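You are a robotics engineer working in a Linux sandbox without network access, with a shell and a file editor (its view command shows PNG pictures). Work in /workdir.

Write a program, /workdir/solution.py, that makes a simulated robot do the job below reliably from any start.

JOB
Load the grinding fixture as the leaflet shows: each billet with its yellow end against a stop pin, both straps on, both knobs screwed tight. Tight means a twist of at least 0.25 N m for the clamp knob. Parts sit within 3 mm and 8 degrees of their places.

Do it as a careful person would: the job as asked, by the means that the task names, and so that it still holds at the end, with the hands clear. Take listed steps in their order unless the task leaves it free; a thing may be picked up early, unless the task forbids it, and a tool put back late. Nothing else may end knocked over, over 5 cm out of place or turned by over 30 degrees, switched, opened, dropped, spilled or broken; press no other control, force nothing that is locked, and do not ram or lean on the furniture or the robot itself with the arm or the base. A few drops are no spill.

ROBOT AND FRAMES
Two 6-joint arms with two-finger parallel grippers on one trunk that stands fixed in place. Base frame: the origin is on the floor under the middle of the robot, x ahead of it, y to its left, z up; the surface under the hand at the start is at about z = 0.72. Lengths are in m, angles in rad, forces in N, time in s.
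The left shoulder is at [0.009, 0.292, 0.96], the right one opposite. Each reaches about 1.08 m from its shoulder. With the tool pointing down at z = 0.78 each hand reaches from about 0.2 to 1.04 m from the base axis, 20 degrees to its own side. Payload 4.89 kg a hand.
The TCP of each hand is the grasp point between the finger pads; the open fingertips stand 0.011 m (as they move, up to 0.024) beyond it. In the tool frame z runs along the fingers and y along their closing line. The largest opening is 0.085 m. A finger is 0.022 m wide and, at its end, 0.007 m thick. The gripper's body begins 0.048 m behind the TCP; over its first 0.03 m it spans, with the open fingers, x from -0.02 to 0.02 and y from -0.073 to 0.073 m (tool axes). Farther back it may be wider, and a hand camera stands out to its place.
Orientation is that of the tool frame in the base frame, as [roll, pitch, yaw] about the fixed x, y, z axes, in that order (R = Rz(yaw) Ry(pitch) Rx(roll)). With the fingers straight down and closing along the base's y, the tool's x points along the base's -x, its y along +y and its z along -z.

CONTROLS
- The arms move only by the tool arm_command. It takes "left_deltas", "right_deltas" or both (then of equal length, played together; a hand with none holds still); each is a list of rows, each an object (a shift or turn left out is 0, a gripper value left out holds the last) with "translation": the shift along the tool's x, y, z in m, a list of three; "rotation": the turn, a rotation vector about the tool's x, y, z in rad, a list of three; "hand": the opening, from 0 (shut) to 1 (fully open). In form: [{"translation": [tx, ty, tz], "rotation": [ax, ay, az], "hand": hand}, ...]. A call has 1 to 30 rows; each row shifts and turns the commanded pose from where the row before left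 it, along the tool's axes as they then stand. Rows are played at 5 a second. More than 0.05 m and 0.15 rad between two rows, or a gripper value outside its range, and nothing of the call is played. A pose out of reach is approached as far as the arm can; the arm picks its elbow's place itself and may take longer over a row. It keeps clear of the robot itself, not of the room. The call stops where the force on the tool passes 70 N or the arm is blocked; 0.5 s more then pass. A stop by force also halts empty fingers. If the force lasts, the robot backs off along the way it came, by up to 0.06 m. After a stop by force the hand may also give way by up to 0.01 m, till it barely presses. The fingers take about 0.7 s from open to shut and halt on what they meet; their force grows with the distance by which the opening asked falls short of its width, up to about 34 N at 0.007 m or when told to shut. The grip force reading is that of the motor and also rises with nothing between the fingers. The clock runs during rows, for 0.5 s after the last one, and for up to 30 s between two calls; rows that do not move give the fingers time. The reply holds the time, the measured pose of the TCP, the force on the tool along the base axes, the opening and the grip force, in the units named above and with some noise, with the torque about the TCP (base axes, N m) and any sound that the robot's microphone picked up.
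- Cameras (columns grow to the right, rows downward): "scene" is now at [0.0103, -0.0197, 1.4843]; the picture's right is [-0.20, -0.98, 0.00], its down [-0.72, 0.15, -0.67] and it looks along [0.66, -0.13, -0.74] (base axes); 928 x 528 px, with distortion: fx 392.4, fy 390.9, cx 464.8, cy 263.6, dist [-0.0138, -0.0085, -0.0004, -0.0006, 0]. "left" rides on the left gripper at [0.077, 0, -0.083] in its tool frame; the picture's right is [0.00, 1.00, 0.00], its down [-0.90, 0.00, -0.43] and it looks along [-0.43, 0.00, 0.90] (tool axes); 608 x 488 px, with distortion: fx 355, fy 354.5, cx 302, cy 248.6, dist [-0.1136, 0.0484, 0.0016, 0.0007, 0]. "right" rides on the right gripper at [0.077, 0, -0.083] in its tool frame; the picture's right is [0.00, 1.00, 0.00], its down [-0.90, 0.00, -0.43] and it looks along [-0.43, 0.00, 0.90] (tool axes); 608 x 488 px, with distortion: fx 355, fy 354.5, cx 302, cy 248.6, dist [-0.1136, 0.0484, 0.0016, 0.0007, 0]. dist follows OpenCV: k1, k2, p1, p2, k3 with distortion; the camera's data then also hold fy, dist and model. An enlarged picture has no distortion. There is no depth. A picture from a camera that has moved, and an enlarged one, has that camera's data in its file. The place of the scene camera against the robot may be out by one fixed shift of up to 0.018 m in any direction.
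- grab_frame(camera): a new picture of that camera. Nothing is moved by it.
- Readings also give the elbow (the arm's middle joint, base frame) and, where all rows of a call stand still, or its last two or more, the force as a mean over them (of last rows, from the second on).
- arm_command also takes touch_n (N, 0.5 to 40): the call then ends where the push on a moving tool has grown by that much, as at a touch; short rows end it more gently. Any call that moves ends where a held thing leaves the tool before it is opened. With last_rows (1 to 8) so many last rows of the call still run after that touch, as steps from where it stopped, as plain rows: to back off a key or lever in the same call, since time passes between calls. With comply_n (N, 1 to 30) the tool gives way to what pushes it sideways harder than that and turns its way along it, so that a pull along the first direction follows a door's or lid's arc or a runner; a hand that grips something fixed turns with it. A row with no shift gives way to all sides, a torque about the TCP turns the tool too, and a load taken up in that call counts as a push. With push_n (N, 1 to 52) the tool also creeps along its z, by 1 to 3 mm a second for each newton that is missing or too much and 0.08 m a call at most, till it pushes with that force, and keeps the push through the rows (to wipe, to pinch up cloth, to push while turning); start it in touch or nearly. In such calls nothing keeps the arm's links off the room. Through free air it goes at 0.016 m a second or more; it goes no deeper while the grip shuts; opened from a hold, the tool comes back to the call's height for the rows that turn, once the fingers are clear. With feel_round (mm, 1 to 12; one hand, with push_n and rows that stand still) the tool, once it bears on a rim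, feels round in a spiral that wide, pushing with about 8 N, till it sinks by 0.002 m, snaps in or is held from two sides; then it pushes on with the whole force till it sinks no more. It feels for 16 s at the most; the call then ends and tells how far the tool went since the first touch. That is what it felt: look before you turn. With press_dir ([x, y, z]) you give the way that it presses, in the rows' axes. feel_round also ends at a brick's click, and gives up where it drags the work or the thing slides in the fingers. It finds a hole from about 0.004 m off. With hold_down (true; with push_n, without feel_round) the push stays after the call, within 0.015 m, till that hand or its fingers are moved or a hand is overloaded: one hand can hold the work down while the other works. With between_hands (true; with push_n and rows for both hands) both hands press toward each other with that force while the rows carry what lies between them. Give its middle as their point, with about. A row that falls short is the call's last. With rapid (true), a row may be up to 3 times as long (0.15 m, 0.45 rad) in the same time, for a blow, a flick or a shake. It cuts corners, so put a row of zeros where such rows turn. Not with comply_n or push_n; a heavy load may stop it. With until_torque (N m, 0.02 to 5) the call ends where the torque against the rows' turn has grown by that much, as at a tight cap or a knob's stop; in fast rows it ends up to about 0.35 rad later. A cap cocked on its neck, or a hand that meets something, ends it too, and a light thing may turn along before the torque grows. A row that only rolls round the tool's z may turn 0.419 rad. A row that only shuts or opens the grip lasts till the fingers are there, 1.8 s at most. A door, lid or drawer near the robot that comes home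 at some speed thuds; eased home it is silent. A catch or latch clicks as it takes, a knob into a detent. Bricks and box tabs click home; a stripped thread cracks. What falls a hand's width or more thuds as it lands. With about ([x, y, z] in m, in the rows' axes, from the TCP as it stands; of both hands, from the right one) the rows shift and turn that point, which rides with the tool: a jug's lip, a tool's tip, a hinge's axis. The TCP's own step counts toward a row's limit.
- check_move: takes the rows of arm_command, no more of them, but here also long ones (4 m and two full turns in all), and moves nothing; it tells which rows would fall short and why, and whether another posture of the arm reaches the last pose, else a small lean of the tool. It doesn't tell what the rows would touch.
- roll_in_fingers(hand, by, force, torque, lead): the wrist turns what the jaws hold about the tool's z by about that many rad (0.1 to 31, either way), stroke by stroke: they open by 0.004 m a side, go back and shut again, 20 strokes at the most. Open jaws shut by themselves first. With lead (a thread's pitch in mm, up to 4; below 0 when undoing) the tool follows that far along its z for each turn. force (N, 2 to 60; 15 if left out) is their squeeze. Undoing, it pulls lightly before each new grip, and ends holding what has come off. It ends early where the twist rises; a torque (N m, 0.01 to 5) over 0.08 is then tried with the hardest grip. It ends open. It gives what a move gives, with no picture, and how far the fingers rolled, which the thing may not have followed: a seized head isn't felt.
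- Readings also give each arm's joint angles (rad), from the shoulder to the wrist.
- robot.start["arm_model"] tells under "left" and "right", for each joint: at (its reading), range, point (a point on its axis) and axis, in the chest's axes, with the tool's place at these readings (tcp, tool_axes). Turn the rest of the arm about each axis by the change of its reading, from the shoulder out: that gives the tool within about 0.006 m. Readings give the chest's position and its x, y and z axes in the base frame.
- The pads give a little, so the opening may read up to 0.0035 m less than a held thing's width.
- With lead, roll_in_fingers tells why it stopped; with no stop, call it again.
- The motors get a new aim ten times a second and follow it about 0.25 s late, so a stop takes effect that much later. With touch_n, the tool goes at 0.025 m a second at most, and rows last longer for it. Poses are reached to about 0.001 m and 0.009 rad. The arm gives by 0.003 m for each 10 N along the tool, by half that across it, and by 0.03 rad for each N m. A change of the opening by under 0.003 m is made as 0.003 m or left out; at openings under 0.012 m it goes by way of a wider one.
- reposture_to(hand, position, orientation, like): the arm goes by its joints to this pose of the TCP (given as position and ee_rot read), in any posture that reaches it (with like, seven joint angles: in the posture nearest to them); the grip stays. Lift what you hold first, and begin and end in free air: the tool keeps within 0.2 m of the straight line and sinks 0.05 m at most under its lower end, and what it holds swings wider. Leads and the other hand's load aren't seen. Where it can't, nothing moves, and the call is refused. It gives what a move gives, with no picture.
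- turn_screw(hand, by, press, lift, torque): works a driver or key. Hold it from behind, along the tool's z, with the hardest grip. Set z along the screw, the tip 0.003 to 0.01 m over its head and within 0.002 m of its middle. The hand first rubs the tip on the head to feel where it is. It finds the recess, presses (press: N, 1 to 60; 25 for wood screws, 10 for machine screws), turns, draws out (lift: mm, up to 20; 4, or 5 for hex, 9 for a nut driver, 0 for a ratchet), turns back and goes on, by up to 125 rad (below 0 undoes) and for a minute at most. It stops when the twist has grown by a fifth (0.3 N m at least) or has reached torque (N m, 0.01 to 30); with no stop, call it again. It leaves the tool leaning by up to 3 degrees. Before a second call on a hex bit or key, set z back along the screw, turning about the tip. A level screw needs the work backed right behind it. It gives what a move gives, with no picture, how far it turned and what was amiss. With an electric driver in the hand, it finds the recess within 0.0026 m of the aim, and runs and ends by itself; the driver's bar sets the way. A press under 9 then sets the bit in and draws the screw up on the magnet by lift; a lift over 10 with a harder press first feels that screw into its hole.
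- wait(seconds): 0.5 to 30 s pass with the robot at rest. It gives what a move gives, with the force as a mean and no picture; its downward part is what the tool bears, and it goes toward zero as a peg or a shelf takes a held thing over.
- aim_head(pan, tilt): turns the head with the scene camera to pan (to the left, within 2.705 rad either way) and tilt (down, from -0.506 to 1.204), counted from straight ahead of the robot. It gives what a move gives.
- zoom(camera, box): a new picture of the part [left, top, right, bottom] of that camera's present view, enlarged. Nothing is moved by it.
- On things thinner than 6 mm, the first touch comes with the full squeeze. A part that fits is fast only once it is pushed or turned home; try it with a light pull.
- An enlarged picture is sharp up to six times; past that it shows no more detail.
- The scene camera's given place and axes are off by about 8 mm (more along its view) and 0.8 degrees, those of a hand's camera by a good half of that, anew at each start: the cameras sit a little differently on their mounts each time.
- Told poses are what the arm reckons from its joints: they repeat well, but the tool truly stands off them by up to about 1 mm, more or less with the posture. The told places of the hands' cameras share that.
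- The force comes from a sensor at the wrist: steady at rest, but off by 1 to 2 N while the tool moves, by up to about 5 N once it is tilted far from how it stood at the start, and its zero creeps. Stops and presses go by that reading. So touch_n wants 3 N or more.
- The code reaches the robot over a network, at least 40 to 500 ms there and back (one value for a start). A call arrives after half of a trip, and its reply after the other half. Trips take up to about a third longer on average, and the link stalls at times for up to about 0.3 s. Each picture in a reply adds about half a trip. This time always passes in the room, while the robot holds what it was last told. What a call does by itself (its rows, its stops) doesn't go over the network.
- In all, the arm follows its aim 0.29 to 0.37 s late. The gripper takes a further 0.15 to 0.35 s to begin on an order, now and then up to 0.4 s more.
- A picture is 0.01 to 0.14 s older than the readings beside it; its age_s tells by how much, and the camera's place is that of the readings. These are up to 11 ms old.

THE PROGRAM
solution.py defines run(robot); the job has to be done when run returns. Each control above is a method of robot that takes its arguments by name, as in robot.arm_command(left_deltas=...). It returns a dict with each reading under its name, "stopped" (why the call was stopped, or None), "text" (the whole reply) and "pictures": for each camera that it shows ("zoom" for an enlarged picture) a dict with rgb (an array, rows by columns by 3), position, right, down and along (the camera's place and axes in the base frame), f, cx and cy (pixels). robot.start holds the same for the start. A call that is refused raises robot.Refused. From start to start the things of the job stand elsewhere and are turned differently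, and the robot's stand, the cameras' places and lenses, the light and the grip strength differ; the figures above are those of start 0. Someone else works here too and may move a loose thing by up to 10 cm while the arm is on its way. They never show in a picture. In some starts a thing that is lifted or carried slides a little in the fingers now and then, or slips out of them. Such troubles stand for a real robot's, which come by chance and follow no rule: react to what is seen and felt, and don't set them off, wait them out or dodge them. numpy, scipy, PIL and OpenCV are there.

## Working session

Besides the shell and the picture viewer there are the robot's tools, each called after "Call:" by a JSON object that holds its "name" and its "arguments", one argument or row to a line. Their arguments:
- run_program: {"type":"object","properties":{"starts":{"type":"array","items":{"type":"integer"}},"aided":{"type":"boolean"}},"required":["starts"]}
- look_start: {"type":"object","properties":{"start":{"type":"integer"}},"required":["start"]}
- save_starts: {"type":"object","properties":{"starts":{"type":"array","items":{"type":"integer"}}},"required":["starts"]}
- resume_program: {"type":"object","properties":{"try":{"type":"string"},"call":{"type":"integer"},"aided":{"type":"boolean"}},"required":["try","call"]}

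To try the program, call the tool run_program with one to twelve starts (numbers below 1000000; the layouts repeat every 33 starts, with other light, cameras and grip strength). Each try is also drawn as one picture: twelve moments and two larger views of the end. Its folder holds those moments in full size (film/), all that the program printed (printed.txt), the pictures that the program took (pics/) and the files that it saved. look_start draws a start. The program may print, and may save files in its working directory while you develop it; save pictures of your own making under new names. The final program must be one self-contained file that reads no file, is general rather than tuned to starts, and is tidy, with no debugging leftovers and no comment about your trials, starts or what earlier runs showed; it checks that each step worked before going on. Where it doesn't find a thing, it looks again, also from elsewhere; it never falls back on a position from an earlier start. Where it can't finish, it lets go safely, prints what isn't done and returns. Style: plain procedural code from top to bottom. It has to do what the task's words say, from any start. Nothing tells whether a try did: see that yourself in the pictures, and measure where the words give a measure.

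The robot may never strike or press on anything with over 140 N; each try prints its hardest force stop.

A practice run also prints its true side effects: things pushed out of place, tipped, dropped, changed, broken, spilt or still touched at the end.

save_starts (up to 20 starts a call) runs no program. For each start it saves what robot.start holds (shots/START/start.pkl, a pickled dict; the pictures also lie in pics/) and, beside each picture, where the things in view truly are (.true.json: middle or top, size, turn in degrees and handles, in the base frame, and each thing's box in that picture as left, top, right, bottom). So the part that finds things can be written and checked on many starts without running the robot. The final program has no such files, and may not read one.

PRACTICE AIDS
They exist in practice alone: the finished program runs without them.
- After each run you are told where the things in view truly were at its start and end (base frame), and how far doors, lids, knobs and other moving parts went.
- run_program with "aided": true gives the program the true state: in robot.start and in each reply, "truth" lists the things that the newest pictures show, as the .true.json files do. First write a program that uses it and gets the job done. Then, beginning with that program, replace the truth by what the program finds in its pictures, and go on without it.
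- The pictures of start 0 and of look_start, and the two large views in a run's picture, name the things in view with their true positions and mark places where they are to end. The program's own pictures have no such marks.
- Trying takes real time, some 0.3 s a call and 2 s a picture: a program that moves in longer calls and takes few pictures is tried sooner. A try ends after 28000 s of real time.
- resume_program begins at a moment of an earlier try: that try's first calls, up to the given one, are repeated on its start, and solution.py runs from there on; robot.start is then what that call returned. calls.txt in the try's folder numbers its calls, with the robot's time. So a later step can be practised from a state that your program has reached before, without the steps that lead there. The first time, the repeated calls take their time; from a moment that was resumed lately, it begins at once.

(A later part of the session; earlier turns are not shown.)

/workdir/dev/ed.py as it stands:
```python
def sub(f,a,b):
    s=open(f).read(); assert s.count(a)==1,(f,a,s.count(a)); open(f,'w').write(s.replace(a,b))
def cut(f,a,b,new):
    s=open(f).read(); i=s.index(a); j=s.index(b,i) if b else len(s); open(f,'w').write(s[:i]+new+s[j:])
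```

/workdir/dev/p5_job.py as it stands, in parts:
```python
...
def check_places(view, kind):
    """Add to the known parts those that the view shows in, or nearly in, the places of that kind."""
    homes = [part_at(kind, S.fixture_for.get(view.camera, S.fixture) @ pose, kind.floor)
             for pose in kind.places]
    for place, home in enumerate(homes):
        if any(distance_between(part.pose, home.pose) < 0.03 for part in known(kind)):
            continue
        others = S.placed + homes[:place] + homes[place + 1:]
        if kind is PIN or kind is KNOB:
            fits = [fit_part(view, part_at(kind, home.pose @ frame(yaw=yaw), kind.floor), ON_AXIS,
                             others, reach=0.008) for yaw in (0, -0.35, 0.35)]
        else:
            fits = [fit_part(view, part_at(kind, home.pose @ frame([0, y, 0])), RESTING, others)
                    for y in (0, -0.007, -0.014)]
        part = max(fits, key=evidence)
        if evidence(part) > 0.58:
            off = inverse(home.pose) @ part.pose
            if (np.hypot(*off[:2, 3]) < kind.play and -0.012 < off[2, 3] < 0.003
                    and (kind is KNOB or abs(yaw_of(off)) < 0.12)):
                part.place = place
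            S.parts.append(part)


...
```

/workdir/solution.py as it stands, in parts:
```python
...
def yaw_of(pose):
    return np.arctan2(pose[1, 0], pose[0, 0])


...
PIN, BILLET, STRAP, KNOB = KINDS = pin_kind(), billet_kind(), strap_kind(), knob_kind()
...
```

View /workdir/dev/a.png

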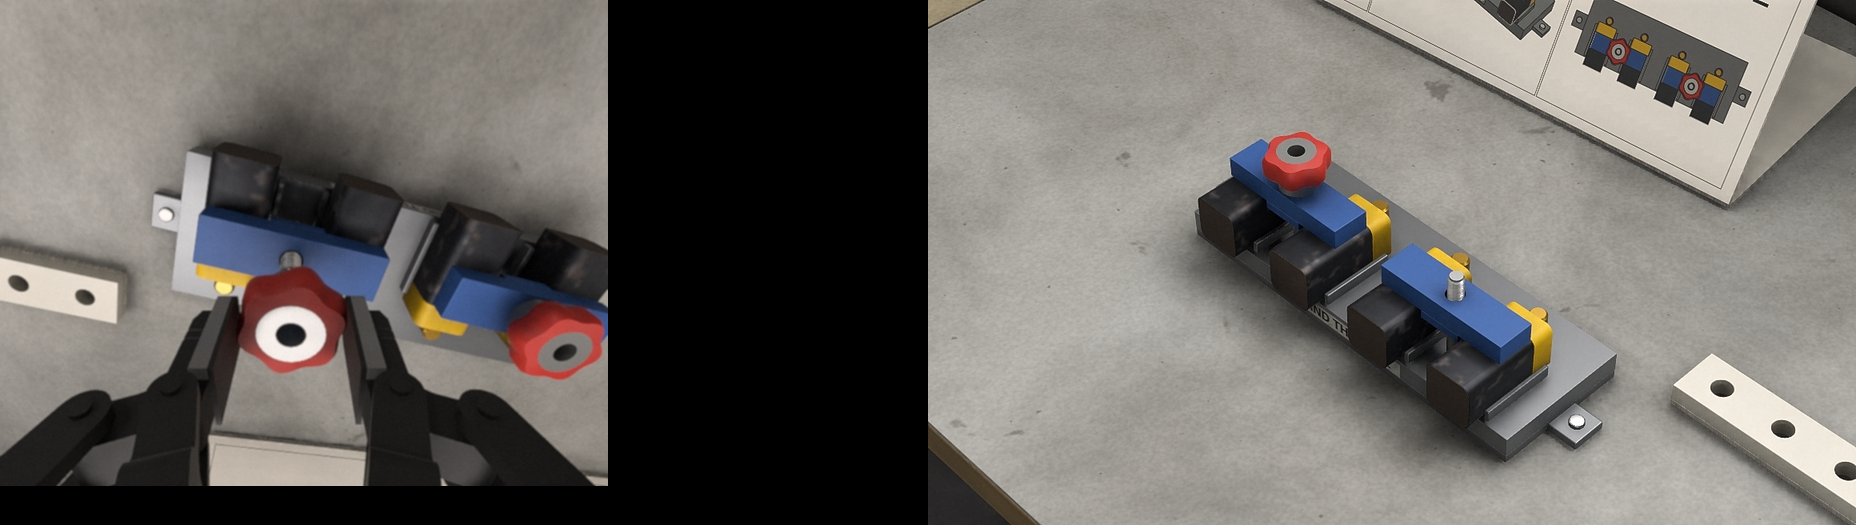

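```bash
cd /workdir/dev; python - <<'EOF'
from ed import *
sub('p5_job.py','''                    and (kind is KNOB or abs(yaw_of(off)) < 0.12)):''','''                    and (on_axis or abs(yaw_of(off)) < 0.12)):''')
sub('p5_job.py','''        if kind is PIN or kind is KNOB:
            fits''','''        if on_axis:
            fits''')
sub('p5_job.py','''             for pose in kind.places]
    for place, home in enumerate(homes):''','''             for pose in kind.places]
    on_axis = kind is PIN or kind is KNOB
    for place, home in enumerate(homes):''')
EOF
cat > ex8.py <<'EOF'
import numpy as np
MODE='MODEX'
def show(n,r):
    k=[(t['centre'],t['tilt'],t['yaw']) for t in r.get('truth') or [] if 'knob' in t['name']]
    print(n,r['left_position'],r['left_ft_force'],r['left_width'],r['left_joint angles'][-1],r['stopped'],[l for l in r['text'].split('\n') if l.startswith(('heard','fingers','strokes'))],k)
def run(robot):
    show('start',robot.start)
    if MODE=='look': show('pic',robot.grab_frame(camera='left'))
    if MODE=='push':
        show('push',robot.arm_command(left_deltas=[{'translation':[0,0,0]}]*4,push_n=9))
        show('pic',robot.grab_frame(camera='left'))
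    if MODE=='turn':
        show('turn',robot.arm_command(left_deltas=[{'rotation':[0,0,-0.1]}]*5,push_n=9))
        show('pic',robot.grab_frame(camera='left'))
    show('roll',robot.roll_in_fingers(hand='left',by=5.3,torque=0.45,lead=1.5))
    show('pic',robot.grab_frame(camera='left'))
EOF
sed 's/MODEX/look/' ex8.py > ../solution.py
```

```text
(no output)
```

Call:
{"name": "resume_program", "arguments": {
  "try": "015_start5",
  "call": 397,
  "aided": true
}}

```text
start 5: the program crashed; ended at 1039 s after 1 calls; force stops 0; side effects: gf knob1 is still touched; picture: runs/016_start5/film.png
truly, at the start (base frame, m): stop pin middle [0.699, -0.181, 0.745], turned -135.0 degrees; short billet middle [0.914, 0.344, 0.736], turned -152.0 degrees; stop pin middle [0.632, -0.209, 0.741], turned 31.0 degrees; short billet middle [0.877, 0.235, 0.736], turned -172.0 degrees; stop pin middle [0.637, -0.244, 0.745], turned -135.0 degrees; short billet middle [0.983, 0.27, 0.736], turned 36.0 degrees; stop pin middle [0.564, -0.195, 0.741], turned -156.0 degrees; short billet middle [1.009, 0.088, 0.736], turned -170.0 degrees; clamp strap middle [0.545, -0.06, 0.73], turned -147.0 degrees; clamp strap middle [0.599, -0.098, 0.73], turned -135.0 degrees; clamp knob middle [0.71, 0.066, 0.733], turned 114.0 degrees; clamp knob middle [0.452, -0.048, 0.733], turned 98.0 degrees
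truly, at the end (base frame, m): stop pin middle [0.774, -0.03, 0.747], turned -109.0 degrees; short billet middle [0.792, 0.047, 0.756], turned -135.0 degrees; stop pin middle [0.867, 0.064, 0.747], turned -2.0 degrees; short billet middle [0.838, 0.093, 0.756], turned -135.0 degrees; stop pin middle [0.729, -0.074, 0.747], turned -176.0 degrees; short billet middle [0.699, -0.046, 0.756], turned -134.0 degrees; stop pin middle [0.821, 0.018, 0.747], turned -93.0 degrees; short billet middle [0.745, 0.0, 0.756], turned -136.0 degrees; clamp strap middle [0.725, -0.026, 0.777], turned -135.0 degrees; clamp strap middle [0.819, 0.068, 0.777], turned -135.0 degrees; clamp knob middle [0.819, 0.067, 0.8], turned 78.0 degrees; clamp knob middle [0.726, -0.026, 0.814], turned 106.0 degrees; leaflet middle [1.078, -0.106, 0.853], turned -130.0 degrees
start [0.7273, -0.0265, 0.8342] [-2.0, -0.5, -1.9] 0.0397 -0.093 stopped in row 4 (left hand): the force on the tool changed by as much as was asked; the commanded pose now lies on the row's line, as far along as the tool got [] [([0.819, 0.067, 0.8], 0, 78.0), ([0.726, -0.026, 0.811], 0, 106.0)]
Traceback (most recent call last):
  File "solution.py", line 8, in run
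    if MODE=='look': show('pic',robot.grab_frame(camera='left'))
                     ~~~~^^^^^^^^^^^^^^^^^^^^^^^^^^^^^^^^^^^^^^^
  File "solution.py", line 5, in show
    print(n,r['left_position'],r['left_ft_force'],r['left_width'],r['left_joint angles'][-1],r['stopped'],[l for l in r['text'].split('\n') if l.startswith(('heard','fingers','strokes'))],k)
            ~^^^^^^^^^^^^^^^^^
KeyError: 'left_position'
```

```bash
cd /workdir/dev; sed -i "s/r\['left_position'\],r\['left_ft_force'\],r\['left_width'\],r\['left_joint angles'\]\[-1\],r\['stopped'\]/r.get('left_position'),r.get('left_ft_force'),r.get('left_width'),(r.get('stopped') or '')[:60]/" ex8.py; sed 's/MODEX/look/' ex8.py > ../solution.py
```

```text
(no output)
```

Call:
{"name": "resume_program", "arguments": {
  "try": "015_start5",
  "call": 397,
  "aided": true
}}

```text
start 5: the program ran to its end; ended at 1062 s after 3 calls; force stops 0; side effects: gf knob1 on the floor; picture: runs/017_start5/film.png
truly, at the start (base frame, m): stop pin middle [0.699, -0.181, 0.745], turned -135.0 degrees; short billet middle [0.914, 0.344, 0.736], turned -152.0 degrees; stop pin middle [0.632, -0.209, 0.741], turned 31.0 degrees; short billet middle [0.877, 0.235, 0.736], turned -172.0 degrees; stop pin middle [0.637, -0.244, 0.745], turned -135.0 degrees; short billet middle [0.983, 0.27, 0.736], turned 36.0 degrees; stop pin middle [0.564, -0.195, 0.741], turned -156.0 degrees; short billet middle [1.009, 0.088, 0.736], turned -170.0 degrees; clamp strap middle [0.545, -0.06, 0.73], turned -147.0 degrees; clamp strap middle [0.599, -0.098, 0.73], turned -135.0 degrees; clamp knob middle [0.71, 0.066, 0.733], turned 114.0 degrees; clamp knob middle [0.452, -0.048, 0.733], turned 98.0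 degrees
truly, at the end (base frame, m): stop pin middle [0.774, -0.03, 0.747], turned -109.0 degrees; short billet middle [0.792, 0.047, 0.756], turned -135.0 degrees; stop pin middle [0.867, 0.064, 0.747], turned -2.0 degrees; short billet middle [0.838, 0.093, 0.756], turned -135.0 degrees; stop pin middle [0.729, -0.074, 0.747], turned -176.0 degrees; short billet middle [0.699, -0.046, 0.756], turned -134.0 degrees; stop pin middle [0.821, 0.018, 0.747], turned -93.0 degrees; short billet middle [0.745, 0.0, 0.756], turned -136.0 degrees; clamp strap middle [0.725, -0.026, 0.777], turned -134.0 degrees; clamp strap middle [0.819, 0.068, 0.777], turned -135.0 degrees; clamp knob middle [0.819, 0.067, 0.8], turned 78.0 degrees; leaflet middle [1.078, -0.106, 0.853], turned -130.0 degrees
start [0.7281, -0.0255, 0.8331] [-0.1, 0.3, 0.3] 0.0397 stopped in row 4 (left hand): the force on the tool changed  [] [([0.819, 0.067, 0.8], 0, 78.0), ([0.727, -0.025, 0.814], 0, 106.0)]
pic None None None  [] [([0.819, 0.067, 0.8], 0, 78.0), ([0.727, -0.025, 0.814], 0, 106.0)]
roll [0.7272, -0.0236, 0.8299] [0.2, 0.3, -0.5] 0.0 the grip shut on nothing ['heard: thud, thud', 'fingers rolled: 2.618', 'strokes: 2'] [([0.819, 0.067, 0.8], 0, 78.0), ([-2.035, -1.644, 0.021], 90, -91.0)]
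pic None None None  [] [([0.819, 0.067, 0.8], 0, 78.0), ([-2.035, -1.644, 0.021], 90, -91.0)]
```

```bash
cd /workdir/dev; ls ../runs/017_start5/pics ../runs/016_start5/pics | head -20; sed 's/MODEX/push/' ex8.py > ../solution.py
```

```text
../runs/016_start5/pics:
450_left.json
450_left.png

../runs/017_start5/pics:
451_left.json
451_left.png
453_left.json
453_left.png
```

Call:
{"name": "resume_program", "arguments": {
  "try": "015_start5",
  "call": 397,
  "aided": true
}}

```text
start 5: the program ran to its end; ended at 1061 s after 4 calls; force stops 0; side effects: none; picture: runs/018_start5/film.png
truly, at the start (base frame, m): stop pin middle [0.699, -0.181, 0.745], turned -135.0 degrees; short billet middle [0.914, 0.344, 0.736], turned -152.0 degrees; stop pin middle [0.632, -0.209, 0.741], turned 31.0 degrees; short billet middle [0.877, 0.235, 0.736], turned -172.0 degrees; stop pin middle [0.637, -0.244, 0.745], turned -135.0 degrees; short billet middle [0.983, 0.27, 0.736], turned 36.0 degrees; stop pin middle [0.564, -0.195, 0.741], turned -156.0 degrees; short billet middle [1.009, 0.088, 0.736], turned -170.0 degrees; clamp strap middle [0.545, -0.06, 0.73], turned -147.0 degrees; clamp strap middle [0.599, -0.098, 0.73], turned -135.0 degrees; clamp knob middle [0.71, 0.066, 0.733], turned 114.0 degrees; clamp knob middle [0.452, -0.048, 0.733], turned 98.0 degrees
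truly, at the end (base frame, m): stop pin middle [0.774, -0.03, 0.747], turned -109.0 degrees; short billet middle [0.792, 0.047, 0.756], turned -135.0 degrees; stop pin middle [0.867, 0.064, 0.747], turned -2.0 degrees; short billet middle [0.838, 0.093, 0.756], turned -135.0 degrees; stop pin middle [0.729, -0.074, 0.747], turned -176.0 degrees; short billet middle [0.699, -0.046, 0.756], turned -134.0 degrees; stop pin middle [0.821, 0.018, 0.747], turned -93.0 degrees; short billet middle [0.745, 0.0, 0.756], turned -136.0 degrees; clamp strap middle [0.725, -0.026, 0.777], turned -135.0 degrees; clamp strap middle [0.819, 0.068, 0.777], turned -135.0 degrees; clamp knob middle [0.819, 0.067, 0.8], turned 78.0 degrees; clamp knob middle [0.726, -0.027, 0.808], turned 162.0 degrees; leaflet middle [1.078, -0.106, 0.853], turned -130.0 degrees
start [0.7273, -0.0265, 0.8342] [-2.0, -0.5, -1.9] 0.0397 stopped in row 4 (left hand): the force on the tool changed  [] [([0.819, 0.067, 0.8], 0, 78.0), ([0.726, -0.026, 0.811], 0, 106.0)]
push [0.7272, -0.0266, 0.8325] [-5.7, -1.0, 9.1] 0.0397  [] [([0.819, 0.067, 0.8], 0, 78.0), ([0.726, -0.027, 0.809], 0, 106.0)]
pic None None None  [] [([0.819, 0.067, 0.8], 0, 78.0), ([0.726, -0.027, 0.809], 0, 106.0)]
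roll [0.7263, -0.0261, 0.8321] [0.2, 0.2, -0.5] 0.0589  ['fingers rolled: 5.306', 'strokes: 3'] [([0.819, 0.067, 0.8], 0, 78.0), ([0.726, -0.027, 0.808], 0, 162.0)]
pic None None None  [] [([0.819, 0.067, 0.8], 0, 78.0), ([0.726, -0.027, 0.808], 0, 162.0)]
```

```bash
cd /workdir/dev; python - <<'EOF'
s=open('ex8.py').read()
s=s[:s.index("    if MODE=='look'")]+'''    show('wait',robot.wait(seconds=2)); show('pic',robot.grab_frame(camera='left'))
    show('push',robot.arm_command(left_deltas=[{'translation':[0,0,0]}]*4,push_n=9)); show('pic',robot.grab_frame(camera='left'))
    show('pull',robot.arm_command(left_deltas=[{'translation':[0,0,-0.001]}]*8,touch_n=14)); show('pic',robot.grab_frame(camera='left'))
    show('down',robot.arm_command(left_deltas=[{'translation':[0,0,0.002]}]*8,touch_n=4)); show('pic',robot.grab_frame(camera='left'))
    show('turn',robot.arm_command(left_deltas=[{'rotation':[0,0,0.14]}]*14,push_n=9)); show('pic',robot.grab_frame(camera='left'))
    show('pull',robot.arm_command(left_deltas=[{'translation':[0,0,-0.001]}]*8,touch_n=14)); show('pic',robot.grab_frame(camera='left'))
    show('roll',robot.roll_in_fingers(hand='left',by=5.3,torque=0.45,lead=1.5))
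    show('pic',robot.grab_frame(camera='left'))
'''
open('../solution.py','w').write(s.replace(",k)",",k[1:])"))
EOF
```

```text
(no output)
```

Call:
{"name": "resume_program", "arguments": {
  "try": "015_start5",
  "call": 397,
  "aided": true
}}

```text
start 5: the program ran to its end; ended at 1084 s after 14 calls; force stops 0; side effects: none; picture: runs/019_start5/film.png
truly, at the start (base frame, m): stop pin middle [0.699, -0.181, 0.745], turned -135.0 degrees; short billet middle [0.914, 0.344, 0.736], turned -152.0 degrees; stop pin middle [0.632, -0.209, 0.741], turned 31.0 degrees; short billet middle [0.877, 0.235, 0.736], turned -172.0 degrees; stop pin middle [0.637, -0.244, 0.745], turned -135.0 degrees; short billet middle [0.983, 0.27, 0.736], turned 36.0 degrees; stop pin middle [0.564, -0.195, 0.741], turned -156.0 degrees; short billet middle [1.009, 0.088, 0.736], turned -170.0 degrees; clamp strap middle [0.545, -0.06, 0.73], turned -147.0 degrees; clamp strap middle [0.599, -0.098, 0.73], turned -135.0 degrees; clamp knob middle [0.71, 0.066, 0.733], turned 114.0 degrees; clamp knob middle [0.452, -0.048, 0.733], turned 98.0 degrees
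truly, at the end (base frame, m): stop pin middle [0.774, -0.03, 0.747], turned -109.0 degrees; short billet middle [0.792, 0.047, 0.756], turned -135.0 degrees; short billet middle [0.838, 0.093, 0.756], turned -135.0 degrees; stop pin middle [0.729, -0.074, 0.747], turned -176.0 degrees; short billet middle [0.699, -0.046, 0.756], turned -134.0 degrees; stop pin middle [0.821, 0.018, 0.747], turned -93.0 degrees; short billet middle [0.745, 0.0, 0.756], turned -136.0 degrees; clamp strap middle [0.725, -0.026, 0.777], turned -135.0 degrees; clamp strap middle [0.819, 0.068, 0.777], turned -135.0 degrees; clamp knob middle [0.819, 0.067, 0.8], turned 78.0 degrees; clamp knob middle [0.726, -0.027, 0.807], turned 50.0 degrees; leaflet middle [1.078, -0.106, 0.853], turned -130.0 degrees
start [0.7273, -0.0265, 0.8342] [-2.0, -0.5, -1.9] 0.0397 stopped in row 4 (left hand): the force on the tool changed  [] [([0.726, -0.026, 0.811], 0, 106.0)]
wait [0.7278, -0.0259, 0.837] [0.0, 0.2, -2.1] 0.0397  [] [([0.726, -0.026, 0.814], 0, 106.0)]
pic None None None  [] [([0.726, -0.026, 0.814], 0, 106.0)]
push [0.7271, -0.0264, 0.8325] [-5.7, -0.8, 10.2] 0.0397  [] [([0.726, -0.027, 0.809], 0, 106.0)]
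pic None None None  [] [([0.726, -0.027, 0.809], 0, 106.0)]
pull [0.7273, -0.0263, 0.8336] [-2.3, -2.0, -1.7] 0.0397  [] [([0.726, -0.026, 0.81], 0, 106.0)]
pic None None None  [] [([0.726, -0.026, 0.81], 0, 106.0)]
down [0.7272, -0.0263, 0.8324] [-0.1, -0.7, -0.4] 0.0397 stopped in row 4 (left hand): the force on the tool changed  [] [([0.726, -0.026, 0.809], 0, 106.0)]
pic None None None  [] [([0.726, -0.026, 0.809], 0, 106.0)]
turn [0.7255, -0.0266, 0.8319] [-7.7, -0.6, 9.2] 0.0397  [] [([0.726, -0.027, 0.809], 0, -6.0)]
pic None None None  [] [([0.726, -0.027, 0.809], 0, -7.0)]
pull [0.7255, -0.0266, 0.8319] [-4.5, -2.8, -5.1] 0.0397  [] [([0.726, -0.027, 0.809], 0, -7.0)]
pic None None None  [] [([0.726, -0.027, 0.809], 0, -7.0)]
roll [0.7262, -0.0265, 0.8316] [-0.2, 0.3, -0.4] 0.0589  ['fingers rolled: 5.306', 'strokes: 3'] [([0.726, -0.027, 0.807], 0, 50.0)]
pic None None None  [] [([0.726, -0.027, 0.807], 0, 50.0)]
```

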